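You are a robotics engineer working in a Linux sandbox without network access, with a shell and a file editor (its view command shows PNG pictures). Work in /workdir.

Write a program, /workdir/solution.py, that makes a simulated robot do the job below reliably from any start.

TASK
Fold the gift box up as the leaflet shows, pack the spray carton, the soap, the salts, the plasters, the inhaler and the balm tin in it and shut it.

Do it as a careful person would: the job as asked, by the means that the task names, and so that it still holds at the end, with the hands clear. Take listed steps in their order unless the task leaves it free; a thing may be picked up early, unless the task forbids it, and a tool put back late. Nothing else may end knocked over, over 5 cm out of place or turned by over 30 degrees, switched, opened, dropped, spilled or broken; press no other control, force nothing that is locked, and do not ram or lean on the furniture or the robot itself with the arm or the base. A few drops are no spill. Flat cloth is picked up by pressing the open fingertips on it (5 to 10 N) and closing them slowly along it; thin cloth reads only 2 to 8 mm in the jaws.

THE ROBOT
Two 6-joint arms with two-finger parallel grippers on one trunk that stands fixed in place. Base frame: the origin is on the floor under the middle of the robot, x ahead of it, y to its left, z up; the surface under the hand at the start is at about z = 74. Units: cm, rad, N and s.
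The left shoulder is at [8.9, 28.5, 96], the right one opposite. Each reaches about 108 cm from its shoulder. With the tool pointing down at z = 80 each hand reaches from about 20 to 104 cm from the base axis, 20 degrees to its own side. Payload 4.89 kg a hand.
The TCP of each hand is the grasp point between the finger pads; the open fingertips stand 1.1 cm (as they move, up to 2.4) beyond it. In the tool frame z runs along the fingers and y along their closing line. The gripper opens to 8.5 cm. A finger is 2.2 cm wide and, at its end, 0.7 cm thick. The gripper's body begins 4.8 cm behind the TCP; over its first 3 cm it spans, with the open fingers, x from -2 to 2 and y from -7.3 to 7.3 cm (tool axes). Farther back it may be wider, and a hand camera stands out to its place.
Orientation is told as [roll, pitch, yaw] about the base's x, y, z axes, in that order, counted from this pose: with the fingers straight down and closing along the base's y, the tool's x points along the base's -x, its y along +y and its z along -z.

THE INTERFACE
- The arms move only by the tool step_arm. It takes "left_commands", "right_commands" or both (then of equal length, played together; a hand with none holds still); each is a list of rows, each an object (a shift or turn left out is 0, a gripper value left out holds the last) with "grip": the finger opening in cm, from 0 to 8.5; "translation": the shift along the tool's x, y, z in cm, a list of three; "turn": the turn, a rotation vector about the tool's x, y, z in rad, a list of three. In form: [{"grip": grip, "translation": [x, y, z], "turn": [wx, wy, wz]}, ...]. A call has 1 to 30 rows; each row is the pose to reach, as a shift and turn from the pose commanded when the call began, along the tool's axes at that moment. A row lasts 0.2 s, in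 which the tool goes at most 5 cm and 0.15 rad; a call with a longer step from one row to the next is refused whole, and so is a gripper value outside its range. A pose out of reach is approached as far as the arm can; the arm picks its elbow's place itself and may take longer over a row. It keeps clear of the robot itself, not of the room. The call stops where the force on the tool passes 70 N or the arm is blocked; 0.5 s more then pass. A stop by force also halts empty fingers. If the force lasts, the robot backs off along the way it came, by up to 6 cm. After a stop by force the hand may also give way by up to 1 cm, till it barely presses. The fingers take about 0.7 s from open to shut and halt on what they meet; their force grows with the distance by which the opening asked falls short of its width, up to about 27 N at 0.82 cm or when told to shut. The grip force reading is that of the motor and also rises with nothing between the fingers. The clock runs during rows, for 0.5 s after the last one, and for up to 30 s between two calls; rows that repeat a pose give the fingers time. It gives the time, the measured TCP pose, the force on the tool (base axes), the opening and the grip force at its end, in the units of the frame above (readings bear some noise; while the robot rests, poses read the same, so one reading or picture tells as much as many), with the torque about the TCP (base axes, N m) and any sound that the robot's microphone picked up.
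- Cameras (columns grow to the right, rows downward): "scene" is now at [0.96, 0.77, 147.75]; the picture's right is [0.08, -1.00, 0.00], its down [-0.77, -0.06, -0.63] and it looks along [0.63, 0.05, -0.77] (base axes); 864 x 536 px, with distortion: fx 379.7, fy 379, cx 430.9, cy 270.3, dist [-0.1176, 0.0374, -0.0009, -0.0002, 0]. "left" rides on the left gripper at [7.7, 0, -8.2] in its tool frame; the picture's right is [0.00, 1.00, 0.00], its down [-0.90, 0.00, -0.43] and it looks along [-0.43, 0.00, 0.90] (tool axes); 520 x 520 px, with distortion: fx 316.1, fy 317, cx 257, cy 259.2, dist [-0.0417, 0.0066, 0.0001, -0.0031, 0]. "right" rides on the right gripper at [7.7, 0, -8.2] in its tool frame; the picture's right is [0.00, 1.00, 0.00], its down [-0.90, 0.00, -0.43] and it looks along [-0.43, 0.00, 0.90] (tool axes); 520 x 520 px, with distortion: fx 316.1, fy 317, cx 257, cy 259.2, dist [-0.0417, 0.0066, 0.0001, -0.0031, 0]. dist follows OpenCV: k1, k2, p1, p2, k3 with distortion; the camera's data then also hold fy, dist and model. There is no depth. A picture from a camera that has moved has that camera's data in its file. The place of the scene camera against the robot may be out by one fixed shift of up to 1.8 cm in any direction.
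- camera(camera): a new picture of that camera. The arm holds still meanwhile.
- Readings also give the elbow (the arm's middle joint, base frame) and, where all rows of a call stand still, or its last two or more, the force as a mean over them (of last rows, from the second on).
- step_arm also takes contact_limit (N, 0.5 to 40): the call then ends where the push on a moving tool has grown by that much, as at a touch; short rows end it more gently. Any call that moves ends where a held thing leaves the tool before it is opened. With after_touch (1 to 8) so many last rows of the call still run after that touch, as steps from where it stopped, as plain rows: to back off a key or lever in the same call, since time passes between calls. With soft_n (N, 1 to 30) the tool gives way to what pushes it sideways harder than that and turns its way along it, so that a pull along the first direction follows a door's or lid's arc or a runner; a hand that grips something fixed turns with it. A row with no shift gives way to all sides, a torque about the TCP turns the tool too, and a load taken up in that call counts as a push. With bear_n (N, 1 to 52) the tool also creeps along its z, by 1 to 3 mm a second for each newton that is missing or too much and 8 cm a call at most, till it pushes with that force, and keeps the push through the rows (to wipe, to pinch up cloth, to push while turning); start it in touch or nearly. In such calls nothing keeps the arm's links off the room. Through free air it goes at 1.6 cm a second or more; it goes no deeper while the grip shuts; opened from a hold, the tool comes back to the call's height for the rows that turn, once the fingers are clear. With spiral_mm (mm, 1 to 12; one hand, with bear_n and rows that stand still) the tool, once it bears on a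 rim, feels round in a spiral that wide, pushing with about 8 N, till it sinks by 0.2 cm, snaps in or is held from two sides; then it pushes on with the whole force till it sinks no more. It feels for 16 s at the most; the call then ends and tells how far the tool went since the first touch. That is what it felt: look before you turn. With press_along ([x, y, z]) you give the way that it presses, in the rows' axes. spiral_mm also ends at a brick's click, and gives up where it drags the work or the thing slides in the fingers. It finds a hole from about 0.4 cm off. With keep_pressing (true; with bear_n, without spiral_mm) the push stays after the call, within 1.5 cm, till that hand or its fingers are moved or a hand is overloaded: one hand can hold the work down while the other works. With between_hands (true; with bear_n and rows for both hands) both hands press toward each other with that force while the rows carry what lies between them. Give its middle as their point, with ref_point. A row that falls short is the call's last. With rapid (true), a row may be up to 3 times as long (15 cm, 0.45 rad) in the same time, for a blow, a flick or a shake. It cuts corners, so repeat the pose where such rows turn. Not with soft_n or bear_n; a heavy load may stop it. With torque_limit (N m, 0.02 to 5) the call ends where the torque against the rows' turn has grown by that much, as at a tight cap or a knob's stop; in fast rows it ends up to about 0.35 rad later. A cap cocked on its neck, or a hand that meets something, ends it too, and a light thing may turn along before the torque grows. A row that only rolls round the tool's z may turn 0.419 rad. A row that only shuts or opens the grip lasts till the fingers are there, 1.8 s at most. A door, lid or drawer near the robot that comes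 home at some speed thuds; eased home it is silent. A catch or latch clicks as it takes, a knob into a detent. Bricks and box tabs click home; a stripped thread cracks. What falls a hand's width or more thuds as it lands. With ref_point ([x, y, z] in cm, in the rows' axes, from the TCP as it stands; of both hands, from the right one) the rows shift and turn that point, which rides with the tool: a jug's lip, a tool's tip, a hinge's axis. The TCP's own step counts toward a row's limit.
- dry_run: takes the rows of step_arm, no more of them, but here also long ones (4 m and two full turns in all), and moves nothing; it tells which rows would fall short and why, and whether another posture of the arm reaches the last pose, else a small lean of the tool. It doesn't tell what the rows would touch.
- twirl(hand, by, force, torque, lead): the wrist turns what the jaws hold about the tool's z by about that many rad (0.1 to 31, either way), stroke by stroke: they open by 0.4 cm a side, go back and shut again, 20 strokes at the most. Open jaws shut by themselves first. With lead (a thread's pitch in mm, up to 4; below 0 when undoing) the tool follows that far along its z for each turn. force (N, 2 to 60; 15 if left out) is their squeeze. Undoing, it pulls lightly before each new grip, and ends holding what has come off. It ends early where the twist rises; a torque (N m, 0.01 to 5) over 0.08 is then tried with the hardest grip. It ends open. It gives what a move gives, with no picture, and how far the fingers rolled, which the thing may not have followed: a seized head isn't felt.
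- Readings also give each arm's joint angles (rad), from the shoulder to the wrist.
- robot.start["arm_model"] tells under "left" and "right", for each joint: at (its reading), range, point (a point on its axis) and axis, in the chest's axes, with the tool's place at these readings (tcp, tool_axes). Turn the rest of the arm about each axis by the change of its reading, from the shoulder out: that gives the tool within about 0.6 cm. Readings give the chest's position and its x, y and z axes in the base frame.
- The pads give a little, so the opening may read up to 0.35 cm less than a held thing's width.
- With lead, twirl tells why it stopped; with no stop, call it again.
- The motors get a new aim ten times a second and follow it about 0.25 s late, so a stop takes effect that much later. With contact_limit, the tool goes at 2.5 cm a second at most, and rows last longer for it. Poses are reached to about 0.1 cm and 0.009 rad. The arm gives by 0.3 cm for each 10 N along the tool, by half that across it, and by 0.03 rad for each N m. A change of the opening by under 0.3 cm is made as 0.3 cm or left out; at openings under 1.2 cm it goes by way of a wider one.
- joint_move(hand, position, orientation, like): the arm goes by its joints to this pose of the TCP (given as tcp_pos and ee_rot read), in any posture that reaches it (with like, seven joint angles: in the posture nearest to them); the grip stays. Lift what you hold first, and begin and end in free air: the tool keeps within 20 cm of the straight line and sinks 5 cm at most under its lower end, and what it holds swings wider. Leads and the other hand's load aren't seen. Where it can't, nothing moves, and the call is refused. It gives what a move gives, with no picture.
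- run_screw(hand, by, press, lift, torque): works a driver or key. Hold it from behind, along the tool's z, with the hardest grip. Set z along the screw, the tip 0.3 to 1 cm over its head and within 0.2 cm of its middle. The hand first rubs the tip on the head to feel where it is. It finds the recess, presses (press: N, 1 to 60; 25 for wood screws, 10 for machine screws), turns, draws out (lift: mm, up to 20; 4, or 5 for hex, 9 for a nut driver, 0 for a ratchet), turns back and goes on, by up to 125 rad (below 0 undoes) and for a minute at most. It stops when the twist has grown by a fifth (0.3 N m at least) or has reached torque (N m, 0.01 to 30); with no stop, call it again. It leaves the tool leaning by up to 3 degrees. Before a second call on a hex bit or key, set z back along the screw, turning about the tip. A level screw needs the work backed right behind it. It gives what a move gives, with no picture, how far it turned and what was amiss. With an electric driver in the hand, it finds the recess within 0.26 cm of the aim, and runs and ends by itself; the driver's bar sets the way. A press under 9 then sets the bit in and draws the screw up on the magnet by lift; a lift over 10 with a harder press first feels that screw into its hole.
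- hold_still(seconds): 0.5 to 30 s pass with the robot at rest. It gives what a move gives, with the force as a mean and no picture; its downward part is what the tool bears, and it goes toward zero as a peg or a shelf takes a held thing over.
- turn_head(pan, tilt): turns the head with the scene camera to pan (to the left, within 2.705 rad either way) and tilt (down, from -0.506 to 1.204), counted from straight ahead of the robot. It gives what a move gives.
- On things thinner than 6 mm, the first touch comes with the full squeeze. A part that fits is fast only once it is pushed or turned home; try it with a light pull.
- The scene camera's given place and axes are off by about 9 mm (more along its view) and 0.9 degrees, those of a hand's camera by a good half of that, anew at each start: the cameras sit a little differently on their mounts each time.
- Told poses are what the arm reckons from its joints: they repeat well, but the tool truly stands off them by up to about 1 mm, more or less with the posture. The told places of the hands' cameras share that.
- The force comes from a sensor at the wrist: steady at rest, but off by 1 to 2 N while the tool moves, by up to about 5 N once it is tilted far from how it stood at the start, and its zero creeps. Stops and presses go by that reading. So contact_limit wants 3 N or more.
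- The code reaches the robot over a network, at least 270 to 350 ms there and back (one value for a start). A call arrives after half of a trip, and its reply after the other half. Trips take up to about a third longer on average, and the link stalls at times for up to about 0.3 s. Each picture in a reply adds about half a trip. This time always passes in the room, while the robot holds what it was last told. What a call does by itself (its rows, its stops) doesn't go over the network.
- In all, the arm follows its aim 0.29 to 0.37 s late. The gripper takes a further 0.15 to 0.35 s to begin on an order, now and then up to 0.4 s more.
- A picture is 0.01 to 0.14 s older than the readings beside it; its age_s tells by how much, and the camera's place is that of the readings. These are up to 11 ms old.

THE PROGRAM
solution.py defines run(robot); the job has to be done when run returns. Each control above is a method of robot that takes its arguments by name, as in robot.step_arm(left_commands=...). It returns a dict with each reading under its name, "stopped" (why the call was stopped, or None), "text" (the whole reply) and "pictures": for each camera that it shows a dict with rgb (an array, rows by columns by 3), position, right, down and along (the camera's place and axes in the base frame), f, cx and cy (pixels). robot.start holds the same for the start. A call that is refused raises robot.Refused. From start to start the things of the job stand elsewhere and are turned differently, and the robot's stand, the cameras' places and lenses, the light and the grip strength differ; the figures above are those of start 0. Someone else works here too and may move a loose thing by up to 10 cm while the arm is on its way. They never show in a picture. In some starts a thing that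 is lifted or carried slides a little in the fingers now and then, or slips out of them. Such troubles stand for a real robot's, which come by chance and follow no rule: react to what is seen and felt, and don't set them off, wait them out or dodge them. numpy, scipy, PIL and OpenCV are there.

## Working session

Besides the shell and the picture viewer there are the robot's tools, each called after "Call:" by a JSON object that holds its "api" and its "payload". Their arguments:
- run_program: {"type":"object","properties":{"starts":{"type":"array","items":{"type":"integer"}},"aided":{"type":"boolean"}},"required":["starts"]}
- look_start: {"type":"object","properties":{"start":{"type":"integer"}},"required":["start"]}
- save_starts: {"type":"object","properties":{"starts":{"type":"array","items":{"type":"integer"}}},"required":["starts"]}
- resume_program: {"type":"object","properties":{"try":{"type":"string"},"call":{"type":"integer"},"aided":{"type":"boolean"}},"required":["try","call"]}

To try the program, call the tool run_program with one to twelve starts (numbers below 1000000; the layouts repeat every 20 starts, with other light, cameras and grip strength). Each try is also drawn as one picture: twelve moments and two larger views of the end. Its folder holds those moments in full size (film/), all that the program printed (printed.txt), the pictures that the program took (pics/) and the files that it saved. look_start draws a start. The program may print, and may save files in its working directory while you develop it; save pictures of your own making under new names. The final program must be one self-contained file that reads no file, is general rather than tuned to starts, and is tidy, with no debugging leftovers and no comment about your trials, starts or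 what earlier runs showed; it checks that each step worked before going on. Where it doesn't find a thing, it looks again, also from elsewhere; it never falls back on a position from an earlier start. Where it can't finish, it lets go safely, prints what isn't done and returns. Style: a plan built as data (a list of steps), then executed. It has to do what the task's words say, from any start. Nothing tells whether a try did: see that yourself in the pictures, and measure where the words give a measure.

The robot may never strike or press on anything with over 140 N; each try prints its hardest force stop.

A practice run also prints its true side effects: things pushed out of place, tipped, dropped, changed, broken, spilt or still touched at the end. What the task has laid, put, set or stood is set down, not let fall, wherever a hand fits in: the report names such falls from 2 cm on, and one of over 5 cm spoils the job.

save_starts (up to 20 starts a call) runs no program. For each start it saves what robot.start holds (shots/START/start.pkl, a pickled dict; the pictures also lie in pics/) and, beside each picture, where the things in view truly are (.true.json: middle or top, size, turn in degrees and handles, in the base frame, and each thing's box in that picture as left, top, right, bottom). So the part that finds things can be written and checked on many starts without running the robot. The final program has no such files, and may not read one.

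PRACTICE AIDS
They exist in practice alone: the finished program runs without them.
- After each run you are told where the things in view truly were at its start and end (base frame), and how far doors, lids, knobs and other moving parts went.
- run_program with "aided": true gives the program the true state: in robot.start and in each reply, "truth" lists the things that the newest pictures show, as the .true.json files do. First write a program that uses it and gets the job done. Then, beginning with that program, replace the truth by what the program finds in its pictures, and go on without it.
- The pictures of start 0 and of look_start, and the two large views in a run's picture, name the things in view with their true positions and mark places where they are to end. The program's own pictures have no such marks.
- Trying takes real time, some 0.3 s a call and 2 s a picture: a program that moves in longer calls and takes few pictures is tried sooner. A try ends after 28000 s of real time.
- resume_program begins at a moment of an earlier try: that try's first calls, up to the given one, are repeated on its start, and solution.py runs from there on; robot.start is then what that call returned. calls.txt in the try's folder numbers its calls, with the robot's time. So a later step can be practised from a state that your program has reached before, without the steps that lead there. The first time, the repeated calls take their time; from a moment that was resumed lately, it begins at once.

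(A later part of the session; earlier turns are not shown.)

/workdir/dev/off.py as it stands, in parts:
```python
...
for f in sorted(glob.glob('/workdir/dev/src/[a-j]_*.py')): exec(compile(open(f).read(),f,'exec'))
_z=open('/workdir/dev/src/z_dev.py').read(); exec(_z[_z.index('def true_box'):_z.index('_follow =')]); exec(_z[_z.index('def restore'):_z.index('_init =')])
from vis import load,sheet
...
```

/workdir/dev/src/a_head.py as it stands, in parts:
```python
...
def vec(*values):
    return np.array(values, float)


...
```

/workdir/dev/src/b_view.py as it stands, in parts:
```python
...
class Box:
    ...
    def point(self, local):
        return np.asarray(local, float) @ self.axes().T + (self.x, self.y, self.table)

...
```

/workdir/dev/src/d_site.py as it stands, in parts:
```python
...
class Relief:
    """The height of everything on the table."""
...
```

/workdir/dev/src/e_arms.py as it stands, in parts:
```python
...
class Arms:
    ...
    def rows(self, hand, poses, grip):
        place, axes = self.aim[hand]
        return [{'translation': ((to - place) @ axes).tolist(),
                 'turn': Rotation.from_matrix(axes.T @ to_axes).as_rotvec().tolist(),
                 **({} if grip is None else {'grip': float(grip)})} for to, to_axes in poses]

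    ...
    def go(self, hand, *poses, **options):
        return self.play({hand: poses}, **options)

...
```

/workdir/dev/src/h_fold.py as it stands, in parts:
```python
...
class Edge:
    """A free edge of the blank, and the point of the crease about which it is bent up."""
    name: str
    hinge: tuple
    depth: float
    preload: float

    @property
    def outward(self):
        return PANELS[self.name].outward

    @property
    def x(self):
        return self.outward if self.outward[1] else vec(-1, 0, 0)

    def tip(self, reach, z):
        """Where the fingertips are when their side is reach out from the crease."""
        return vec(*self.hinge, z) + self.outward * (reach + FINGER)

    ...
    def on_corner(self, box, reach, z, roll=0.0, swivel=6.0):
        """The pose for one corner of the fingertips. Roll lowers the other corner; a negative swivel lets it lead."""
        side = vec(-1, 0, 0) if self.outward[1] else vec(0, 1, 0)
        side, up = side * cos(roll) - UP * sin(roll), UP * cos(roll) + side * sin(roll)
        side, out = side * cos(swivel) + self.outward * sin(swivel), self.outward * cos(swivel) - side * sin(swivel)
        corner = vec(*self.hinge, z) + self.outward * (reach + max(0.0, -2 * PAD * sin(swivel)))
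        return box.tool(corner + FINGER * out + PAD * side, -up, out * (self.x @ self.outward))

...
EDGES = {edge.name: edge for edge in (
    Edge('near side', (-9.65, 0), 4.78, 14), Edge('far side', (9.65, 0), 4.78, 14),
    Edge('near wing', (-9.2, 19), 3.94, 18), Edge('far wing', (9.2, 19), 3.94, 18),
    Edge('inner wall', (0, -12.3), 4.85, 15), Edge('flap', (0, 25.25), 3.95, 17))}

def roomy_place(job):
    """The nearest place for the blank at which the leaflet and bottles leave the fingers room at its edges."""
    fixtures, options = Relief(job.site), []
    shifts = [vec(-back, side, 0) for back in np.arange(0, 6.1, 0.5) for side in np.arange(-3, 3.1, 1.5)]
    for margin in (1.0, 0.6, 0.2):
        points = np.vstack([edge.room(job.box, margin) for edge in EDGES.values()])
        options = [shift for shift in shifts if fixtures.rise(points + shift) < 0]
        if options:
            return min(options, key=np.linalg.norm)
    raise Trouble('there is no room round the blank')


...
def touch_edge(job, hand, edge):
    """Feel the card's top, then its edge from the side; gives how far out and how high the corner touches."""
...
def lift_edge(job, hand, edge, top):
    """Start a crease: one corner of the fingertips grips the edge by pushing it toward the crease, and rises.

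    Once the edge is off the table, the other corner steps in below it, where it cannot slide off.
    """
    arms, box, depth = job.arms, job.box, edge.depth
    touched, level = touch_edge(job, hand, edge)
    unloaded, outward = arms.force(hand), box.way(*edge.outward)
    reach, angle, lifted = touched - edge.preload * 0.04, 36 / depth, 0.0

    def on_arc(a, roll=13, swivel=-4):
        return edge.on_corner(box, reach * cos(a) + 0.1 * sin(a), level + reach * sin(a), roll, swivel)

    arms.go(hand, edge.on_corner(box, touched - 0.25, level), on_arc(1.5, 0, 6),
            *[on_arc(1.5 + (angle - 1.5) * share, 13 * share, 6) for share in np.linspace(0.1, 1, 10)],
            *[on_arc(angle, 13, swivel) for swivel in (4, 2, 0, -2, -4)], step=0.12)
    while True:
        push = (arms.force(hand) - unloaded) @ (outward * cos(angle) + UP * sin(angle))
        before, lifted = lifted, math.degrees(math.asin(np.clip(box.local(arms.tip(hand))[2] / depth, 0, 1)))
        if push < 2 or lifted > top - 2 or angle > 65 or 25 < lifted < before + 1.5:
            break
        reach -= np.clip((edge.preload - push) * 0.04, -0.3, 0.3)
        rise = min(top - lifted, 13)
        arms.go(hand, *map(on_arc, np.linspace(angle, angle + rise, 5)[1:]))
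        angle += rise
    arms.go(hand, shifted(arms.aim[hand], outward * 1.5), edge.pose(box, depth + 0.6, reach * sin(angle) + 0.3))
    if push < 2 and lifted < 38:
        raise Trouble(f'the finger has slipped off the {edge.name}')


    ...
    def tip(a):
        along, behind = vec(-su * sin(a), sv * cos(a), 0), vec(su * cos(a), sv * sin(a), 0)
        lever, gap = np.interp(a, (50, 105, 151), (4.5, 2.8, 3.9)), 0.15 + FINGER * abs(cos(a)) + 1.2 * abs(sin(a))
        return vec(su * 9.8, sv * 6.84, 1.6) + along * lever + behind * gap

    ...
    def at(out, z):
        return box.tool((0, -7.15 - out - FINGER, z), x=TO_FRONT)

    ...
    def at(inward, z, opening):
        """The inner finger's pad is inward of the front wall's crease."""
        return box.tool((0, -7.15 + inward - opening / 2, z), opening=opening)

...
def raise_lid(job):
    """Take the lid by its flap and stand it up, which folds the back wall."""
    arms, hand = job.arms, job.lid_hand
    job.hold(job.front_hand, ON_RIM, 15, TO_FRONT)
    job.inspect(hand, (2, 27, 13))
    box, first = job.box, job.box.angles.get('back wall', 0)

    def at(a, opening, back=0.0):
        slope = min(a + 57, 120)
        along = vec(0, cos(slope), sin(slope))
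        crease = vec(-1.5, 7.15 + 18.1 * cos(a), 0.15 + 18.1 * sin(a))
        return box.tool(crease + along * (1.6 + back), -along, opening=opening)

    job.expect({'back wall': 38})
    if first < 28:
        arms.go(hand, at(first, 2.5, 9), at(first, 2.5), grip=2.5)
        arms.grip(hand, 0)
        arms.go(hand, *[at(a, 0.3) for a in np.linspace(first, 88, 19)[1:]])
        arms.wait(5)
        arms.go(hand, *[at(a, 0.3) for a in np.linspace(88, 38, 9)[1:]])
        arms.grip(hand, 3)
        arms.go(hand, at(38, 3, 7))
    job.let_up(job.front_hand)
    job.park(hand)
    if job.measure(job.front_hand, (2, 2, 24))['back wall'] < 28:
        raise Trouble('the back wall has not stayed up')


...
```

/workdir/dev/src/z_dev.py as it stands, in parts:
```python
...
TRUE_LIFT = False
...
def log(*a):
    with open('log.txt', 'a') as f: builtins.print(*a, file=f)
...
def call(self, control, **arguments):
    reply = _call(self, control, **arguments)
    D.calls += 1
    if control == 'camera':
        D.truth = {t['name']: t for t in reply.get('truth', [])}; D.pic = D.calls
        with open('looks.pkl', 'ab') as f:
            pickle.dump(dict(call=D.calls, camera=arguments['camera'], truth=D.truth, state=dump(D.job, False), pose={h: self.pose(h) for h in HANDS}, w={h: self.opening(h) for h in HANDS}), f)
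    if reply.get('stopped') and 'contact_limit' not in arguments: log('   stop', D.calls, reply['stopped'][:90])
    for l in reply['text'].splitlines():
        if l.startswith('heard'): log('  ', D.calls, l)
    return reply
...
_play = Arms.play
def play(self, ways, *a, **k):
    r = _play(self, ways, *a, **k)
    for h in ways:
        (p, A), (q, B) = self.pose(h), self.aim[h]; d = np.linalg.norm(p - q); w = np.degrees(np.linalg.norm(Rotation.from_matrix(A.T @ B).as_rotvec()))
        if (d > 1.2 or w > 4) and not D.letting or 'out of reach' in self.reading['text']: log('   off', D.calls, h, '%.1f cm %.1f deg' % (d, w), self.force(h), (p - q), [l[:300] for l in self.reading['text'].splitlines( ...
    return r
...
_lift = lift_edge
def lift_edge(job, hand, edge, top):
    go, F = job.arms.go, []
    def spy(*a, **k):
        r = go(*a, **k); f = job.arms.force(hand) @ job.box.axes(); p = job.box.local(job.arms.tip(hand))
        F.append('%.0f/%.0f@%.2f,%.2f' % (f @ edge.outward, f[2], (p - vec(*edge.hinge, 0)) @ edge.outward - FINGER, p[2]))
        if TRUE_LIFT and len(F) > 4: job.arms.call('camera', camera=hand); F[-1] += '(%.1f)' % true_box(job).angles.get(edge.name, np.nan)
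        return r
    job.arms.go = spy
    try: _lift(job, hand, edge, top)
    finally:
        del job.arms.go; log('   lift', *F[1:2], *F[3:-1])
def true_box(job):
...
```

```bash
cd /workdir/dev; cp -r src src_bak7; python3 - <<'E'
import re
def sub(f,a,b):
    s=open('src/'+f).read(); assert s.count(a)==1,(f,a,s.count(a)); open('src/'+f,'w').write(s.replace(a,b))
sub('e_arms.py','''    def play(self, ways,''','''    def reaches(self, hand, pose):
        reply = self.call('dry_run', **{hand + '_commands': self.rows(hand, [pose], None)})
        return 'would fall short' not in reply['text']

    def play(self, ways,''')
sub('h_fold.py','''    preload: float

''','''    preload: float
    corner: int = 1

''')
sub('h_fold.py','''        side = vec(-1, 0, 0) if self.outward[1] else vec(0, 1, 0)
''','''        side = (vec(-1, 0, 0) if self.outward[1] else vec(0, 1, 0)) * self.corner
''')
sub('h_fold.py','''    touched, level = touch_edge(job, hand, edge)
''','''    if not arms.reaches(hand, edge.on_corner(box, depth + 2, 0, roll=15)):
        edge = replace(edge, corner=-1)
    touched, level = touch_edge(job, hand, edge)
''')
sub('h_fold.py','''def roomy_place(job):
    """The nearest place for the blank at which the leaflet and bottles leave the fingers room at its edges."""
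    fixtures, options = Relief(job.site), []
    shifts = [vec(-back, side, 0) for back in np.arange(0, 6.1, 0.5) for side in np.arange(-3, 3.1, 1.5)]
    for margin''','''def clear_of_trunk(points):
    """Whether a hand can stand upright at the points without its arm meeting the robot's body."""
    return np.all(points[:, 0] > np.interp(abs(points[:, 1]), (15, 35), (22, 33.5)))


def roomy_place(job):
    """The least shift of the blank with which the leaflet, the bottles and the trunk leave room at its edges."""
    fixtures, tips = Relief(job.site), job.box.point([edge.tip(edge.depth + 0.6, 0) for edge in EDGES.values()])
    shifts = [vec(x, y, 0) for x in np.arange(-6, 6.1, 0.5) for y in np.arange(-4.5, 4.6, 1.5)]
    shifts = [shift for shift in shifts if clear_of_trunk(tips + shift)]
    for margin''')
s=open('src/z_dev.py').read()
s=s.replace("    if reply.get('stopped') and","    if control == 'dry_run' and ('short' in reply['text'] or TRUE_LIFT): log('   dry', reply['text'][:110])\n    if reply.get('stopped') and")
open('src/z_dev.py','w').write(s)
E
./mk dev from=047_start11:15 stop=17 lift=1
```

```text
047_start11 call 182
```

Call:
{"api": "resume_program", "payload": {"try": "047_start11", "call": 182, "aided": true}}

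```text
start 11: the program ran to its end; ended at 892 s after 179 calls; force stops 0; side effects: none; picture: runs/055_start11/film.png
truly, at the start (base frame, cm): gift box middle [51.2, -14.5, 74.1], turned 151.0 degrees; spray carton middle [59.4, 13.1, 75.6], turned 10.0 degrees; gift box inside top [51.1, -14.6, 74.3], turned 151.0 degrees; soap middle [46.2, 24.3, 75.0], turned 158.0 degrees; salts middle [57.1, -49.2, 75.1], turned 83.0 degrees; plasters middle [48.2, -53.5, 74.8], turned -82.0 degrees; inhaler middle [66.1, -35.7, 75.1], turned 77.0 degrees; balm tin middle [37.6, 5.6, 74.9], turned -97.0 degrees; box leaflet middle [79.5, -0.5, 87.3], turned -90.0 degrees; gift box left lid wing middle [51.6, -36.4, 74.1], turned to 0.0 degrees (shut 90.0, open 0.0); gift box lid flap middle [38.0, -38.2, 74.1], turned to 0.0 degrees (shut 90.0, open 0.0); gift box inner wall middle [58.5, -1.4, 74.1], turned to -0.0 degrees (shut 90.0, open 0.0); purple sample bottle middle [51.6, -64.0, 77.5], turned -78.0 degrees; gift box wall top middle [57.2, -3.7, 74.1], turned to -0.0 degrees (shut 90.0, open 0.0); yellow sample bottle middle [40.6, -65.0, 77.5], turned -105.0 degrees; gift box lid middle [42.1, -30.7, 74.1], turned to -0.0 degrees (shut 90.0, open 0.0)
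truly, at the end (base frame, cm): gift box middle [51.8, -14.9, 74.1], turned 152.0 degrees; spray carton middle [59.4, 13.1, 75.6], turned 10.0 degrees; gift box inside top [51.7, -15.0, 74.3], turned 152.0 degrees; soap middle [46.2, 24.3, 75.0], turned 158.0 degrees; salts middle [57.1, -49.2, 75.1], turned 83.0 degrees; plasters middle [48.2, -53.5, 74.8], turned -82.0 degrees; inhaler middle [66.1, -35.7, 75.1], turned 77.0 degrees; balm tin middle [37.6, 5.6, 74.9], turned -97.0 degrees; gift box wall top middle [55.0, -8.9, 79.0], turned to 81.6 degrees (shut 90.0, open 0.0); gift box left back ear middle [54.6, -24.4, 76.6], turned to 86.3 degrees (shut 90.0, open 0.0); gift box left side middle [60.3, -19.5, 76.6], turned to 88.8 degrees (shut 90.0, open 0.0); gift box inner wall middle [54.8, -9.2, 76.7], turned to 97.5 degrees (shut 90.0, open 0.0); gift box front wall middle [55.2, -8.6, 76.6], turned to 89.5 degrees (shut 90.0, open 0.0); gift box lid flap middle [39.3, -38.2, 75.7], turned to 54.1 degrees (shut 90.0, open 0.0); gift box right back ear middle [42.3, -17.7, 76.6], turned to 86.5 degrees (shut 90.0, open 0.0); gift box left lid wing middle [50.7, -35.8, 75.9], turned to 99.5 degrees (shut 90.0, open 0.0)
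truly, parts that move: gift box left lid wing turns from 90 (shut) to 0 (open) degrees: 0 at the start, 0 to 99.7 on the way, 99.5 at the end; gift box lid flap turns from 90 (shut) to 0 (open) degrees: 0 at the start, 0 to 102.1 on the way, 54.1 at the end; gift box inner wall turns from 90 (shut) to 0 (open) degrees: -0 at the start, -0 to 97.6 on the way, 97.5 at the end; gift box wall top turns from 90 (shut) to 0 (open) degrees: -0 at the start, -0 to 81.6 on the way, 81.6 at the end; gift box lid turns from 90 (shut) to 0 (open) degrees: -0 at the start, -0 to 0.3 on the way, -0 at the end; gift box back wall turns from 90 (shut) to 0 (open) degrees: -0.2 at the start, -0.2 to -0 on the way, 0 at the end; gift box right back ear turns from 90 (shut) to 0 (open) degrees: 86.7 at the start, 86.5 to 86.7 on the way, 86.5 at the end; gift box left back ear turns from 90 (shut) to 0 (open) degrees: 86.5 at the start, 86.3 to 86.5 on the way, 86.3 at the end
fold the near wing in: the finger does not find the edge of the near wing
raise the back wall and the lid: the back wall has not stayed up
raise the back wall and the lid: the back wall has not stayed up
raise the back wall and the lid: the back wall has not stayed up
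raise the back wall and the lid: the back wall has not stayed up
raise the back wall and the lid: the back wall has not stayed up
Not done: raise the back wall and the lid; pack the soap; pack the balm tin; pack the inhaler; pack the plasters; pack the salts; pack the spray carton; shut the lid
```

```bash
cd /workdir/dev; cat ../runs/055_start11/log.txt | cut -c1-330 | head -50
```

```text
15 fold the near wing in: call 182 t 482
   pic 184 ok 91 2 err 0.05 -0.16 -0.4 
   dry right hand would fall short: row 1 (row 1: the arm would meet the robot's body; short by 5.8 cm and 0.122 rad;
   lift -1/-0@3.15,0.34
!! fold the near wing in: the finger does not find the edge of the near wing
   pic 196 ok 158 18 err -0.11 -0.14 -0.0  | nw=6
   pic 200 ok 93 1 err 0.08 -0.16 -0.4  | nw=-0
   dry right hand would fall short: row 1 (row 1: the arm would meet the robot's body; short by 6.0 cm and 0.122 rad;
   lift -0/0@3.15,0.30 2/-1@3.93,0.05 11/-1@3.59,0.23(4.5) 17/-1@3.38,0.79(12.2) 23/2@3.08,1.32(20.1) 25/8@2.78,1.96(30.5) 23/15@2.25,2.71(44.3)
   pic 224 ok 122 1 err 0.06 -0.12 -0.2  | nw=101
16 fold the flap in: call 224 t 570
   pic 226 ok 71 0 err -0.15 -0.09 0.1 
   dry right hand would fall short: row 1 (row 1: the arm would meet the robot's body; short by 4.0 cm and 0.087 rad;
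   lift 1/-1@3.22,0.32 -1/1@4.24,0.01 20/-1@4.02,0.47(6.8) 17/-0@3.91,1.17(17.2) 19/5@3.49,2.10(32.1) 17/8@3.09,2.66(42.0)
   pic 248 ok 76 0 err -0.21 -0.07 0.3  | flap=55
17 raise the back wall and the lid: call 248 t 617
   pic 253 ok 103 1 err -0.12 -0.16 0.2 
   pic 257 ok 80 17 err -0.15 -0.12 0.1 
   off 258 right 0.0 cm 0.0 deg [-1.7 -1.5 -0.7] [0. 0. 0.] ["right hand out of reach, approached as far as the arm can: row 8 (row 8: the arm would meet the robot's body; short by 1.9 cm and 0.0 rad)", "right joints allow a turn about the tool's z of: [3.491, -2.443]"] [-0.93 -0.19  0.    2.77  2.31  1.06 -0.52]
   off 260 right 0.0 cm 0.0 deg [-0.9 -1.8  0.1] [0. 0. 0.] ["right hand out of reach, approached as far as the arm can: row 1 (row 1: the arm would meet the robot's body; short by 3.7 cm and 0.087 rad)", "right joints allow a turn about the tool's z of: [3.491, -2.443]"] [-0.93 -0.18  0.    2.77  2.32  1.05 -0.51]
   pic 269 ok 181 19 err -0.13 -0.17 0.0 wt 86/82 flap 50/54 | bw=0
!! raise the back wall and the lid: the back wall has not stayed up
   pic 275 ok 100 1 err -0.08 -0.11 0.1 wt 86/82
   pic 279 ok 76 17 err -0.12 -0.11 0.0 wt 86/82
   off 280 right 0.0 cm 0.0 deg [-1.1 -2.3  0.2] [0. 0. 0.] ["right hand out of reach, approached as far as the arm can: row 8 (row 8: the arm would meet the robot's body; short by 1.7 cm and 0.0 rad)", "right joints allow a turn about the tool's z of: [3.491, -2.443]"] [-0.93 -0.18  0.    2.77  2.32  1.06 -0.51]
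   off 282 right 0.0 cm 0.0 deg [-1.3 -2.5  0.2] [0. 0. 0.] ["right hand out of reach, approached as far as the arm can: row 1 (row 1: the arm would meet the robot's body; short by 3.6 cm and 0.087 rad)", "right joints allow a turn about the tool's z of: [3.491, -2.443]"] [-0.93 -0.18  0.    2.77  2.32  1.06 -0.51]
   pic 291 ok 182 19 err -0.12 -0.23 -0.1 wt 91/82 flap 50/54 | bw=0
!! raise the back wall and the lid: the back wall has not stayed up
   pic 297 ok 101 1 err -0.12 -0.20 0.1 wt 91/82
   pic 301 ok 80 21 err -0.15 -0.18 0.1 wt 91/82
   off 302 right 0.0 cm 0.0 deg [-1.1 -2.5 -0.6] [0. 0. 0.] ["right hand out of reach, approached as far as the arm can: row 8 (row 8: the arm would meet the robot's body; short by 1.5 cm and 0.0 rad)", "right joints allow a turn about the tool's z of: [3.491, -2.443]"] [-0.92 -0.15  0.    2.77  2.34  1.06 -0.5 ]
   off 304 right 0.0 cm 0.0 deg [-0.9 -2.4 -0.9] [0. 0. 0.] ["right hand out of reach, approached as far as the arm can: row 1 (row 1: the arm would meet the robot's body; short by 3.4 cm and 0.087 rad)", "right joints allow a turn about the tool's z of: [3.491, -2.443]"] [-0.92 -0.16  0.    2.77  2.34  1.06 -0.5 ]
   pic 313 ok 183 18 err -0.09 -0.19 -0.1 wt 95/82 flap 51/54 | bw=0
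!! raise the back wall and the lid: the back wall has not stayed up
   pic 319 ok 127 1 err -0.10 -0.12 0.1 wt 93/82
   pic 323 ok 78 23 err -0.13 -0.15 0.1 wt 93/82
   off 324 right 0.0 cm 0.0 deg [-1.4 -2.5  0.5] [0. 0. 0.] ["right hand out of reach, approached as far as the arm can: row 8 (row 8: the arm would meet the robot's body; short by 1.7 cm and 0.0 rad)", "right joints allow a turn about the tool's z of: [3.491, -2.443]"] [-0.93 -0.17  0.    2.77  2.32  1.05 -0.52]
   off 326 right 0.0 cm 0.0 deg [-1.2 -2.2  0.6] [0. 0. 0.] ["right hand out of reach, approached as far as the arm can: row 1 (row 1: the arm would meet the robot's body; short by 3.6 cm and 0.087 rad)", "right joints allow a turn about the tool's z of: [3.491, -2.443]"] [-0.94 -0.17  0.    2.77  2.32  1.05 -0.52]
   pic 335 ok 182 24 err -0.13 -0.22 -0.1 wt 98/82 flap 50/54 | bw=0
!! raise the back wall and the lid: the back wall has not stayed up
   pic 341 ok 130 1 err -0.11 -0.18 0.1 wt 96/82 iw 93/98
   pic 345 ok 76 24 err -0.16 -0.21 0.1 wt 96/82 iw 93/98
   off 346 right 0.0 cm 0.0 deg [-0.7 -2.3 -0.5] [0. 0. 0.] ["right hand out of reach, approached as far as the arm can: row 8 (row 8: the arm would meet the robot's body; short by 1.6 cm and 0.0 rad)", "right joints allow a turn about the tool's z of: [3.491, -2.443]"] [-0.92 -0.17  0.    2.77  2.34  1.06 -0.5 ]
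   off 348 right 0.0 cm 0.0 deg [-0.7 -2.2 -0.5] [0. 0. 0.] ["right hand out of reach, approached as far as the arm can: row 1 (row 1: the arm would meet the robot's body; short by 3.5 cm and 0.087 rad)", "right joints allow a turn about the tool's z of: [3.491, -2.443]"] [-0.92 -0.18  0.    2.77  2.33  1.06 -0.5 ]
   pic 357 ok 179 29 err -0.11 -0.23 -0.1 wt 100/82 iw 93/98 flap 50/54 | bw=0
!! raise the back wall and the lid: the back wall has not stayed up
!! Not done: raise the back wall and the lid; pack the soap; pack the balm tin; pack the inhaler; pack the plasters; pack the salts; pack the spray carton; shut the lid
```

```bash
cd /workdir/dev; sed -n 184,196p ../runs/055_start11/calls.txt | cut -c1-300; python3 - <<'E'
def sub(f,a,b):
    s=open('src/'+f).read(); assert s.count(a)==1,(f,a,s.count(a)); open('src/'+f,'w').write(s.replace(a,b))
sub('h_fold.py','''def clear_of_trunk(points):
    """Whether a hand can stand upright at the points without its arm meeting the robot's body."""
    return np.all(points[:, 0] > np.interp(abs(points[:, 1]), (15, 35), (22, 33.5)))
''','''def clear_of_shoulders(box, shift):
    """Whether the arms can fold the shifted blank without meeting the robot's body."""
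    wrists = box.point([(-15, 19, 0), (-15.5, 0, 0), (-13, -12, 0), (0, 31, 0), (0, 36, 0), (0, -25, 0)]) + shift
    return np.hypot(wrists[:, 0] - 8.9, abs(wrists[:, 1]) - 40).min() > 24.8
''')
sub('h_fold.py','''the bottles and the trunk leave room at its edges."""
    fixtures, tips = Relief(job.site), job.box.point([edge.tip(edge.depth + 0.6, 0) for edge in EDGES.values()])
''','''the bottles and the robot leave room at its edges."""
    fixtures = Relief(job.site)
''')
sub('h_fold.py','clear_of_trunk(tips + shift)','clear_of_shoulders(job.box, shift)')
sub('h_fold.py','slope = min(a + 57, 120)','slope = min(a + 78, 120)')
sub('h_fold.py','arms.go(hand, at(first, 2.5, 9), at(first, 2.5), grip=2.5)','arms.go(hand, at(first, 4.5, 9), at(first, 4.5), grip=4.5)')
E
```

```text
184 486.2 s camera
185 487.3 s dry_run
186 489.2 s step_arm
187 492.1 s step_arm
188 493.5 s step_arm
189 498.1 s step_arm
190 499.6 s step_arm
191 501.0 s hold_still
192 503.5 s step_arm
193 504.8 s hold_still
194 508.6 s step_arm
195 511.4 s step_arm
196 511.8 s camera
```

```bash
cd /workdir/dev; python3 - <<'E'
def sub(f,a,b):
    s=open('src/'+f).read(); assert s.count(a)==1,(f,a,s.count(a)); open('src/'+f,'w').write(s.replace(a,b))
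sub('h_fold.py','''    def at(a, opening, back=0.0):
        slope''','''    def at(a, back=0.0):
        slope''')
sub('h_fold.py','-along, opening=opening)','-along)')
sub('h_fold.py','arms.go(hand, at(first, 4.5, 9), at(first, 4.5), grip=4.5)','arms.go(hand, at(first, 9), at(first), grip=5.2)')
sub('h_fold.py','*[at(a, 0.3) for a in np.linspace(first, 88, 19)[1:]]','*map(at, np.linspace(first, 88, 19)[1:])')
sub('h_fold.py','*[at(a, 0.3) for a in np.linspace(88, 38, 9)[1:]]','*map(at, np.linspace(88, 38, 9)[1:])')
sub('h_fold.py','at(38, 3, 7)','at(38, 7)')
sub('z_dev.py',"""    try: _lift(job, hand, edge, top)
    finally:
        del job.arms.go; log('   lift', *F[1:2], *F[3:-1])""","""    try: _lift(job, hand, edge, top); F.pop()
    finally:
        del job.arms.go; log('   lift', *F[1:2], *F[3:])""")
E
./mk dev
```

```text
(no output)
```

Call:
{"api": "run_program", "payload": {"starts": [2,6,11,14,16,17], "aided": true}}

```text
start 2: the program ran to its end; ended at 1081 s after 424 calls; force stops 0; side effects: none; picture: runs/056_start2/film.png
truly, at the start (base frame, cm): gift box middle [46.7, -12.5, 74.1], turned 8.0 degrees; spray carton middle [40.3, 25.5, 75.6], turned -11.0 degrees; gift box inside top [46.7, -12.4, 74.3], turned 8.0 degrees; soap middle [39.4, 40.3, 75.0], turned -84.0 degrees; salts middle [61.8, 2.2, 75.1], turned 83.0 degrees; plasters middle [42.9, -36.3, 74.8], turned 16.0 degrees; inhaler middle [60.0, -40.9, 75.1], turned 116.0 degrees; balm tin middle [58.0, 33.3, 74.9], turned -60.0 degrees; gift box right front ear middle [60.0, -20.6, 74.1], turned to -0.0 degrees (shut 90.0, open 0.0); gift box inner wall middle [48.7, -27.4, 74.1], turned to 0.0 degrees (shut 90.0, open 0.0); gift box wall top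 middle [48.4, -24.8, 74.1], turned to -0.0 degrees (shut 90.0, open 0.0); gift box lid flap middle [43.1, 14.4, 74.1], turned to 0.0 degrees (shut 90.0, open 0.0); gift box right side middle [58.7, -10.9, 74.1], turned to 0.0 degrees (shut 90.0, open 0.0); gift box front wall middle [48.0, -22.0, 74.1], turned to -0.0 degrees (shut 90.0, open 0.0); gift box right lid wing middle [55.1, 7.7, 74.1], turned to 0.0 degrees (shut 90.0, open 0.0); box leaflet middle [75.8, -1.5, 87.3], turned -88.0 degrees
truly, at the end (base frame, cm): gift box middle [47.3, -12.6, 74.1], turned 7.0 degrees; spray carton middle [45.0, -9.1, 75.9], turned 7.0 degrees; gift box inside top [47.3, -12.4, 74.3], turned 7.0 degrees; soap middle [46.4, -13.1, 75.3], turned 7.0 degrees; salts middle [51.7, -8.9, 75.4], turned 97.0 degrees; plasters middle [52.4, -13.5, 75.1], turned 7.0 degrees; inhaler middle [45.6, -17.0, 75.4], turned -173.0 degrees; balm tin middle [41.3, -13.8, 75.2], turned -53.0 degrees; yellow sample bottle middle [40.6, -50.0, 77.5], turned -105.0 degrees; purple sample bottle middle [51.6, -49.0, 77.5], turned -78.0 degrees; red sample bottle middle [45.6, -57.0, 77.5], turned -87.0 degrees; blue sample bottle middle [39.6, -64.0, 77.5], turned -69.0 degrees; green sample bottle middle [57.6, -58.0, 77.5], turned -96.0 degrees; gift box wall top middle [48.1, -19.4, 79.0], turned to 81.5 degrees (shut 90.0, open 0.0); gift box left front ear middle [41.5, -20.2, 76.6], turned to 89.6 degrees (shut 90.0, open 0.0); gift box back wall middle [46.4, -5.4, 76.6], turned to 87.6 degrees (shut 90.0, open 0.0)
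truly, parts that move: gift box right front ear turns from 90 (shut) to 0 (open) degrees: -0 at the start, -13.9 to 145 on the way, 89.6 at the end; gift box inner wall turns from 90 (shut) to 0 (open) degrees: 0 at the start, 0 to 109.6 on the way, 97.5 at the end; gift box wall top turns from 90 (shut) to 0 (open) degrees: -0 at the start, -0 to 98.3 on the way, 81.5 at the end; gift box lid flap turns from 90 (shut) to 0 (open) degrees: 0 at the start, 0 to 99.7 on the way, 84.5 at the end; gift box right side turns from 90 (shut) to 0 (open) degrees: 0 at the start, 0 to 141.2 on the way, 88.8 at the end; gift box front wall turns from 90 (shut) to 0 (open) degrees: -0 at the start, -0.1 to 90.7 on the way, 89.5 at the end; gift box right lid wing turns from 90 (shut) to 0 (open) degrees: 0 at the start, 0 to 170.9 on the way, 99.2 at the end; gift box lid turns from 90 (shut) to 0 (open) degrees: 0 at the start, -0.2 to 95.2 on the way, 95.2 at the end
fold the near side up: the finger does not find the edge of the near side
raise the front wall: the finger has slipped off the inner wall

start 6: the program ran to its end; ended at 981 s after 389 calls; force stops 0; side effects: none; picture: runs/056_start6/film.png
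truly, at the start (base frame, cm): gift box middle [60.3, -9.1, 74.1], turned 151.0 degrees; spray carton middle [65.4, 33.2, 75.6], turned 174.0 degrees; gift box inside top [60.2, -9.2, 74.3], turned 151.0 degrees; soap middle [58.2, 14.8, 75.0], turned 168.0 degrees; salts middle [72.3, -42.3, 75.1], turned 21.0 degrees; plasters middle [77.2, -35.2, 74.8], turned 91.0 degrees; inhaler middle [57.8, -42.1, 75.1], turned 59.0 degrees; balm tin middle [50.6, 29.9, 74.9], turned 40.0 degrees; gift box left lid wing middle [60.8, -30.9, 74.1], turned to 0.0 degrees (shut 90.0, open 0.0); gift box left back ear middle [66.2, -23.2, 74.1], turned to 0.0 degrees (shut 90.0, open 0.0); gift box lid middle [51.3, -25.4, 74.1], turned to -0.0 degrees (shut 90.0, open 0.0); gift box lid flap middle [47.1, -32.9, 74.1], turned to 0.0 degrees (shut 90.0, open 0.0); gift box back wall middle [55.7, -17.4, 74.1], turned to -0.0 degrees (shut 90.0, open 0.0); gift box right front ear middle [54.5, 5.3, 74.1], turned to -0.0 degrees (shut 90.0, open 0.0); purple sample bottle middle [66.6, -54.0, 77.5], turned -78.0 degrees; gift box left side middle [70.9, -14.9, 74.1], turned to 0.0 degrees (shut 90.0, open 0.0)
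truly, at the end (base frame, cm): gift box middle [60.8, -9.3, 74.1], turned 152.0 degrees; gift box inside top [60.7, -9.4, 74.3], turned 152.0 degrees; yellow sample bottle middle [55.6, -55.0, 77.5], turned -105.0 degrees; purple sample bottle middle [66.6, -54.0, 77.5], turned -78.0 degrees; red sample bottle middle [60.6, -62.0, 77.5], turned -87.0 degrees; blue sample bottle middle [54.6, -69.0, 77.5], turned -69.0 degrees; green sample bottle middle [72.6, -63.0, 77.5], turned -96.0 degrees; gift box wall top middle [64.0, -3.2, 79.0], turned to 81.2 degrees (shut 90.0, open 0.0); gift box back wall middle [57.4, -15.7, 76.6], turned to 87.6 degrees (shut 90.0, open 0.0); gift box front wall middle [64.2, -2.9, 76.6], turned to 89.5 degrees (shut 90.0, open 0.0); gift box inner wall middle [63.8, -3.6, 76.7], turned to 97.8 degrees (shut 90.0, open 0.0); gift box right side middle [52.3, -4.8, 76.6], turned to 89.7 degrees (shut 90.0, open 0.0); gift box lid flap middle [63.6, -4.0, 76.3], turned to 84.4 degrees (shut 90.0, open 0.0); gift box right lid wing middle [52.7, -5.6, 76.8], turned to 98.2 degrees (shut 90.0, open 0.0); gift box left lid wing middle [68.5, -13.9, 76.8], turned to 98.3 degrees (shut 90.0, open 0.0); gift box lid middle [60.5, -9.9, 78.6], turned to 95.2 degrees (shut 90.0, open 0.0)
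truly, parts that move: gift box left lid wing turns from 90 (shut) to 0 (open) degrees: 0 at the start, 0 to 169.3 on the way, 98.3 at the end; gift box left back ear turns from 90 (shut) to 0 (open) degrees: 0 at the start, -17.8 to 147.4 on the way, 89.7 at the end; gift box lid turns from 90 (shut) to 0 (open) degrees: -0 at the start, -0.2 to 95.2 on the way, 95.2 at the end; gift box lid flap turns from 90 (shut) to 0 (open) degrees: 0 at the start, 0 to 99.6 on the way, 84.4 at the end; gift box back wall turns from 90 (shut) to 0 (open) degrees: -0 at the start, -0.2 to 87.6 on the way, 87.6 at the end; gift box right front ear turns from 90 (shut) to 0 (open) degrees: -0 at the start, -19.4 to 143.8 on the way, 89.6 at the end; gift box left side turns from 90 (shut) to 0 (open) degrees: 0 at the start, 0 to 142.4 on the way, 88.8 at the end; gift box front wall turns from 90 (shut) to 0 (open) degrees: -0 at the start, -0.1 to 90.8 on the way, 89.5 at the end
pack the spray carton: it has slipped out of the fingers
the spray carton is not in the fingers

start 11: the program ran to its end; ended at 957 s after 374 calls; force stops 0; side effects: none; picture: runs/056_start11/film.png
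truly, at the start (base frame, cm): gift box middle [51.2, -14.5, 74.1], turned 151.0 degrees; spray carton middle [59.4, 13.1, 75.6], turned 10.0 degrees; gift box inside top [51.1, -14.6, 74.3], turned 151.0 degrees; soap middle [46.2, 24.3, 75.0], turned 158.0 degrees; salts middle [57.1, -49.2, 75.1], turned 83.0 degrees; plasters middle [48.2, -53.5, 74.8], turned -82.0 degrees; inhaler middle [66.1, -35.7, 75.1], turned 77.0 degrees; balm tin middle [37.6, 5.6, 74.9], turned -97.0 degrees; box leaflet middle [79.5, -0.5, 87.3], turned -90.0 degrees; gift box left lid wing middle [51.6, -36.4, 74.1], turned to 0.0 degrees (shut 90.0, open 0.0); gift box lid flap middle [38.0, -38.2, 74.1], turned to 0.0 degrees (shut 90.0, open 0.0); gift box inner wall middle [58.5, -1.4, 74.1], turned to -0.0 degrees (shut 90.0, open 0.0); purple sample bottle middle [51.6, -64.0, 77.5], turned -78.0 degrees; gift box wall top middle [57.2, -3.7, 74.1], turned to -0.0 degrees (shut 90.0, open 0.0); yellow sample bottle middle [40.6, -65.0, 77.5], turned -105.0 degrees; gift box lid middle [42.1, -30.7, 74.1], turned to -0.0 degrees (shut 90.0, open 0.0)
truly, at the end (base frame, cm): gift box inside top [51.8, -14.5, 74.3], turned 152.0 degrees; purple sample bottle middle [51.6, -64.0, 77.5], turned -78.0 degrees; yellow sample bottle middle [40.6, -65.0, 77.5], turned -105.0 degrees; red sample bottle middle [45.6, -72.0, 77.5], turned -87.0 degrees; gift box right front ear middle [49.2, -5.2, 76.6], turned to 89.6 degrees (shut 90.0, open 0.0); green sample bottle middle [57.6, -73.0, 77.5], turned -96.0 degrees; gift box wall top middle [55.2, -8.3, 79.0], turned to 81.3 degrees (shut 90.0, open 0.0); gift box back wall middle [48.5, -20.7, 76.6], turned to 88.6 degrees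 (shut 90.0, open 0.0); gift box front wall middle [55.3, -8.1, 76.6], turned to 89.5 degrees (shut 90.0, open 0.0); wooden tray middle [50.0, 46.8, 75.5], turned -90.0 degrees; gift box right side middle [43.4, -9.8, 76.6], turned to 89.6 degrees (shut 90.0, open 0.0); gift box inner wall middle [55.0, -8.7, 76.7], turned to 97.8 degrees (shut 90.0, open 0.0); gift box right lid wing middle [43.9, -10.5, 76.8], turned to 99.5 degrees (shut 90.0, open 0.0); gift box lid flap middle [54.8, -9.0, 76.3], turned to 85.6 degrees (shut 90.0, open 0.0); blue sample bottle middle [39.6, -79.0, 77.5], turned -69.0 degrees; gift box left lid wing middle [59.6, -18.9, 76.8], turned to 100.0 degrees (shut 90.0, open 0.0)
truly, parts that move: gift box left lid wing turns from 90 (shut) to 0 (open) degrees: 0 at the start, 0 to 171.7 on the way, 100 at the end; gift box lid flap turns from 90 (shut) to 0 (open) degrees: 0 at the start, 0 to 99.7 on the way, 85.6 at the end; gift box inner wall turns from 90 (shut) to 0 (open) degrees: -0 at the start, -0 to 109.5 on the way, 97.8 at the end; gift box wall top turns from 90 (shut) to 0 (open) degrees: -0 at the start, -0 to 98.3 on the way, 81.3 at the end; gift box lid turns from 90 (shut) to 0 (open) degrees: -0 at the start, -0.2 to 94.2 on the way, 94.2 at the end; gift box front wall turns from 90 (shut) to 0 (open) degrees: -0 at the start, -0.1 to 90.8 on the way, 89.5 at the end; gift box right lid wing turns from 90 (shut) to 0 (open) degrees: 0 at the start, 0 to 170.6 on the way, 99.5 at the end; gift box back wall turns from 90 (shut) to 0 (open) degrees: -0 at the start, -0.2 to 88.9 on the way, 88.6 at the end

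start 14: the program ran to its end; ended at 819 s after 341 calls; force stops 0; side effects: none; picture: runs/056_start14/film.png
truly, at the start (base frame, cm): gift box middle [47.4, -7.6, 74.1], turned -169.0 degrees; spray carton middle [42.0, 22.5, 75.6], turned -38.0 degrees; gift box inside top [47.4, -7.7, 74.3], turned -169.0 degrees; soap middle [62.7, 23.9, 75.0], turned -180.0 degrees; salts middle [62.2, -43.6, 75.1], turned -131.0 degrees; plasters middle [69.7, -37.3, 74.8], turned -59.0 degrees; inhaler middle [37.2, -39.6, 75.1], turned -100.0 degrees; balm tin middle [39.5, 30.9, 74.9], turned 22.0 degrees; gift box left front ear middle [57.2, 4.4, 74.1], turned to -0.0 degrees (shut 90.0, open 0.0); gift box inner wall middle [44.4, 7.1, 74.1], turned to -0.0 degrees (shut 90.0, open 0.0); gift box wall top middle [44.9, 4.5, 74.1], turned to -0.0 degrees (shut 90.0, open 0.0); gift box front wall middle [45.5, 1.8, 74.1], turned to -0.0 degrees (shut 90.0, open 0.0); gift box lid middle [51.1, -25.8, 74.1], turned to -0.0 degrees (shut 90.0, open 0.0); gift box left side middle [59.2, -5.2, 74.1], turned to 0.0 degrees (shut 90.0, open 0.0); gift box lid flap middle [52.8, -34.3, 74.1], turned to 0.0 degrees (shut 90.0, open 0.0); gift box left lid wing middle [61.9, -23.9, 74.1], turned to 0.0 degrees (shut 90.0, open 0.0)
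truly, at the end (base frame, cm): gift box middle [47.2, -8.0, 74.1], turned -168.0 degrees; spray carton middle [42.0, 22.5, 75.6], turned -38.0 degrees; gift box inside top [47.2, -8.2, 74.3], turned -168.0 degrees; soap middle [62.7, 23.9, 75.0], turned -180.0 degrees; salts middle [62.2, -43.6, 75.1], turned -131.0 degrees; plasters middle [69.7, -37.3, 74.8], turned -59.0 degrees; inhaler middle [37.2, -39.6, 75.1], turned -100.0 degrees; balm tin middle [39.5, 30.9, 74.9], turned 22.0 degrees; gift box inner wall middle [45.5, -0.6, 79.0], turned to 63.2 degrees (shut 90.0, open 0.0); gift box wall top middle [45.0, 1.7, 78.3], turned to 55.6 degrees (shut 90.0, open 0.0); gift box right front ear middle [39.0, -2.7, 76.6], turned to 86.7 degrees (shut 90.0, open 0.0); gift box right back ear middle [41.8, -16.4, 76.6], turned to 85.4 degrees (shut 90.0, open 0.0); gift box left back ear middle [55.5, -13.3, 76.6], turned to 86.1 degrees (shut 90.0, open 0.0); gift box front wall middle [45.3, 0.4, 76.1], turned to 52.2 degrees (shut 90.0, open 0.0); gift box back wall middle [49.2, -17.4, 74.2], turned to 0.1 degrees (shut 90.0, open 0.0); gift box right side middle [37.7, -10.1, 76.6], turned to 88.3 degrees (shut 90.0, open 0.0)
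truly, parts that move: gift box left front ear turns from 90 (shut) to 0 (open) degrees: -0 at the start, -24.4 to 146.5 on the way, 87.6 at the end; gift box inner wall turns from 90 (shut) to 0 (open) degrees: -0 at the start, -0.1 to 110.9 on the way, 63.2 at the end; gift box wall top turns from 90 (shut) to 0 (open) degrees: -0 at the start, -0 to 98.3 on the way, 55.6 at the end; gift box front wall turns from 90 (shut) to 0 (open) degrees: -0 at the start, -0.1 to 90.6 on the way, 52.2 at the end; gift box lid turns from 90 (shut) to 0 (open) degrees: -0 at the start, -0.2 to -0 on the way, -0.1 at the end; gift box left side turns from 90 (shut) to 0 (open) degrees: 0 at the start, 0 to 144.8 on the way, 88.1 at the end; gift box lid flap turns from 90 (shut) to 0 (open) degrees: 0 at the start, 0 to 0.1 on the way, 0.1 at the end; gift box left lid wing turns from 90 (shut) to 0 (open) degrees: 0 at the start, 0 to 0.1 on the way, 0.1 at the end
fold the far side up: the finger has slipped off the far side
fold the far side up: the finger has slipped off the far side
raise the front wall: the finger has slipped off the inner wall
click the tabs home: the tabs have not clicked
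click the tabs home: the tabs have not clicked
click the tabs home: the tabs have not clicked
click the tabs home: the tabs have not clicked
click the tabs home: the tabs have not clicked
Not done: click the tabs home; fold the far wing in; fold the near wing in; fold the flap in; raise the back wall and the lid; pack the soap; pack the balm tin; pack the inhaler; pack the plasters; pack the salts; pack the spray carton; shut the lid

start 16: the program ran to its end; ended at 988 s after 385 calls; force stops 0; side effects: none; picture: runs/056_start16/film.png
truly, at the start (base frame, cm): gift box middle [46.2, -3.2, 74.1], turned -165.0 degrees; spray carton middle [46.3, 24.4, 75.6], turned -154.0 degrees; gift box inside top [46.2, -3.3, 74.3], turned -165.0 degrees; soap middle [58.6, 16.6, 75.0], turned 1.0 degrees; salts middle [47.9, -42.4, 75.1], turned -68.0 degrees; plasters middle [56.1, -44.9, 74.8], turned -132.0 degrees; inhaler middle [72.4, -41.8, 75.1], turned 47.0 degrees; balm tin middle [55.4, 30.4, 74.9], turned -158.0 degrees; gift box lid flap middle [53.1, -29.5, 74.1], turned to 0.0 degrees (shut 90.0, open 0.0); gift box left lid wing middle [61.6, -18.7, 74.1], turned to 0.0 degrees (shut 90.0, open 0.0); gift box lid middle [50.9, -21.2, 74.1], turned to 0.0 degrees (shut 90.0, open 0.0); purple sample bottle middle [51.6, -54.0, 77.5], turned -78.0 degrees; gift box left front ear middle [55.4, 9.3, 74.1], turned to -0.0 degrees (shut 90.0, open 0.0); gift box right lid wing middle [40.3, -24.3, 74.1], turned to 0.0 degrees (shut 90.0, open 0.0); box leaflet middle [76.4, -5.6, 87.3], turned -83.0 degrees; gift box back wall middle [48.6, -12.4, 74.1], turned to -0.0 degrees (shut 90.0, open 0.0)
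truly, at the end (base frame, cm): gift box middle [46.9, -3.3, 74.1], turned -165.0 degrees; gift box inside top [46.9, -3.5, 74.3], turned -165.0 degrees; yellow sample bottle middle [40.6, -55.0, 77.5], turned -105.0 degrees; purple sample bottle middle [51.6, -54.0, 77.5], turned -78.0 degrees; red sample bottle middle [45.6, -62.0, 77.5], turned -87.0 degrees; gift box right back ear middle [42.0, -11.8, 76.6], turned to 89.7 degrees (shut 90.0, open 0.0); gift box wall top middle [45.0, 3.3, 79.0], turned to 81.5 degrees (shut 90.0, open 0.0); gift box front wall middle [44.9, 3.6, 76.6], turned to 89.5 degrees (shut 90.0, open 0.0); gift box inner wall middle [45.1, 2.9, 76.7], turned to 97.8 degrees (shut 90.0, open 0.0); gift box back wall middle [48.8, -10.3, 76.6], turned to 87.6 degrees (shut 90.0, open 0.0); gift box lid flap middle [45.3, 2.5, 76.3], turned to 84.1 degrees (shut 90.0, open 0.0); wooden tray middle [50.0, 56.8, 75.5], turned -90.0 degrees; green sample bottle middle [57.6, -63.0, 77.5], turned -96.0 degrees; gift box right lid wing middle [38.4, -6.2, 76.8], turned to 99.2 degrees (shut 90.0, open 0.0); blue sample bottle middle [39.6, -69.0, 77.5], turned -69.0 degrees; gift box right side middle [37.5, -5.9, 76.6], turned to 89.7 degrees (shut 90.0, open 0.0)
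truly, parts that move: gift box lid flap turns from 90 (shut) to 0 (open) degrees: 0 at the start, 0 to 99.7 on the way, 84.1 at the end; gift box left lid wing turns from 90 (shut) to 0 (open) degrees: 0 at the start, 0 to 170.9 on the way, 99.2 at the end; gift box lid turns from 90 (shut) to 0 (open) degrees: 0 at the start, -0.2 to 95.2 on the way, 95.2 at the end; gift box left front ear turns from 90 (shut) to 0 (open) degrees: -0 at the start, -14.8 to 145.3 on the way, 89.6 at the end; gift box right lid wing turns from 90 (shut) to 0 (open) degrees: 0 at the start, 0 to 170.8 on the way, 99.2 at the end; gift box back wall turns from 90 (shut) to 0 (open) degrees: -0 at the start, -0.2 to 87.6 on the way, 87.6 at the end; gift box front wall turns from 90 (shut) to 0 (open) degrees: -0 at the start, -0.1 to 90.7 on the way, 89.5 at the end; gift box wall top turns from 90 (shut) to 0 (open) degrees: -0 at the start, -0 to 98.1 on the way, 81.5 at the end

start 17: the program ran to its end; ended at 746 s after 298 calls; force stops 0; side effects: none; picture: runs/056_start17/film.png
truly, at the start (base frame, cm): gift box middle [54.7, -16.0, 74.1], turned -157.0 degrees; spray carton middle [43.6, 5.3, 75.6], turned -65.0 degrees; gift box inside top [54.8, -16.1, 74.3], turned -157.0 degrees; soap middle [47.0, 18.3, 75.0], turned -67.0 degrees; salts middle [63.9, -52.8, 75.1], turned 130.0 degrees; plasters middle [73.2, -48.0, 74.8], turned -129.0 degrees; inhaler middle [44.7, -52.5, 75.1], turned 139.0 degrees; balm tin middle [75.5, 22.5, 74.9], turned -76.0 degrees; gift box right lid wing middle [52.1, -37.7, 74.1], turned to 0.0 degrees (shut 90.0, open 0.0); gift box right back ear middle [47.4, -29.5, 74.1], turned to 0.0 degrees (shut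 90.0, open 0.0); yellow sample bottle middle [50.6, -65.0, 77.5], turned -105.0 degrees; gift box lid flap middle [65.5, -41.0, 74.1], turned to 0.0 degrees (shut 90.0, open 0.0); gift box lid middle [62.1, -33.1, 74.1], turned to -0.0 degrees (shut 90.0, open 0.0); purple sample bottle middle [61.6, -64.0, 77.5], turned -78.0 degrees; gift box back wall middle [58.5, -24.8, 74.1], turned to -0.0 degrees (shut 90.0, open 0.0); gift box left front ear middle [61.9, -2.3, 74.1], turned to -0.0 degrees (shut 90.0, open 0.0)
truly, at the end (base frame, cm): gift box middle [55.5, -16.2, 74.1], turned -156.0 degrees; spray carton middle [59.0, 17.1, 75.6], turned 0.0 degrees; gift box inside top [55.5, -16.3, 74.3], turned -156.0 degrees; soap middle [47.0, 18.3, 75.0], turned -67.0 degrees; salts middle [63.9, -52.8, 75.1], turned 130.0 degrees; plasters middle [73.2, -48.0, 74.8], turned -129.0 degrees; inhaler middle [44.7, -52.5, 75.1], turned 139.0 degrees; balm tin middle [75.5, 22.5, 74.9], turned -76.0 degrees; gift box left back ear middle [64.8, -19.6, 76.7], turned to 87.0 degrees (shut 90.0, open 0.0); gift box right back ear middle [51.9, -25.5, 76.6], turned to 85.5 degrees (shut 90.0, open 0.0); gift box back wall middle [59.4, -24.9, 74.2], turned to 0.0 degrees (shut 90.0, open 0.0); gift box inner wall middle [52.3, -9.3, 79.0], turned to 63.2 degrees (shut 90.0, open 0.0); gift box left side middle [64.3, -12.2, 76.6], turned to 87.7 degrees (shut 90.0, open 0.0); gift box right side middle [46.6, -20.2, 76.6], turned to 87.8 degrees (shut 90.0, open 0.0); gift box left front ear middle [58.8, -7.0, 76.7], turned to 86.2 degrees (shut 90.0, open 0.0); gift box wall top middle [51.3, -7.1, 78.3], turned to 54.8 degrees (shut 90.0, open 0.0)
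truly, parts that move: gift box right lid wing turns from 90 (shut) to 0 (open) degrees: 0 at the start, 0 to 0 on the way, -0 at the end; gift box right back ear turns from 90 (shut) to 0 (open) degrees: 0 at the start, -26.6 to 144.1 on the way, 85.5 at the end; gift box lid flap turns from 90 (shut) to 0 (open) degrees: 0 at the start, 0 to 0 on the way, -0 at the end; gift box lid turns from 90 (shut) to 0 (open) degrees: -0 at the start, -0.2 to -0 on the way, -0.2 at the end; gift box back wall turns from 90 (shut) to 0 (open) degrees: -0 at the start, -0 to 0.3 on the way, 0 at the end; gift box left front ear turns from 90 (shut) to 0 (open) degrees: -0 at the start, -18.1 to 142.8 on the way, 86.2 at the end; gift box front wall turns from 90 (shut) to 0 (open) degrees: -0 at the start, -0.1 to 90.8 on the way, 52 at the end; gift box wall top turns from 90 (shut) to 0 (open) degrees: -0 at the start, -0 to 98 on the way, 54.8 at the end
fold the near side up: the finger has slipped off the near side
click the tabs home: the tabs have not clicked
click the tabs home: the tabs have not clicked
click the tabs home: the tabs have not clicked
click the tabs home: the tabs have not clicked
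click the tabs home: the box is not where or as it should be
Not done: click the tabs home; fold the far wing in; fold the near wing in; fold the flap in; raise the back wall and the lid; pack the soap; pack the balm tin; pack the inhaler; pack the plasters; pack the salts; pack the spray carton; shut the lid
```

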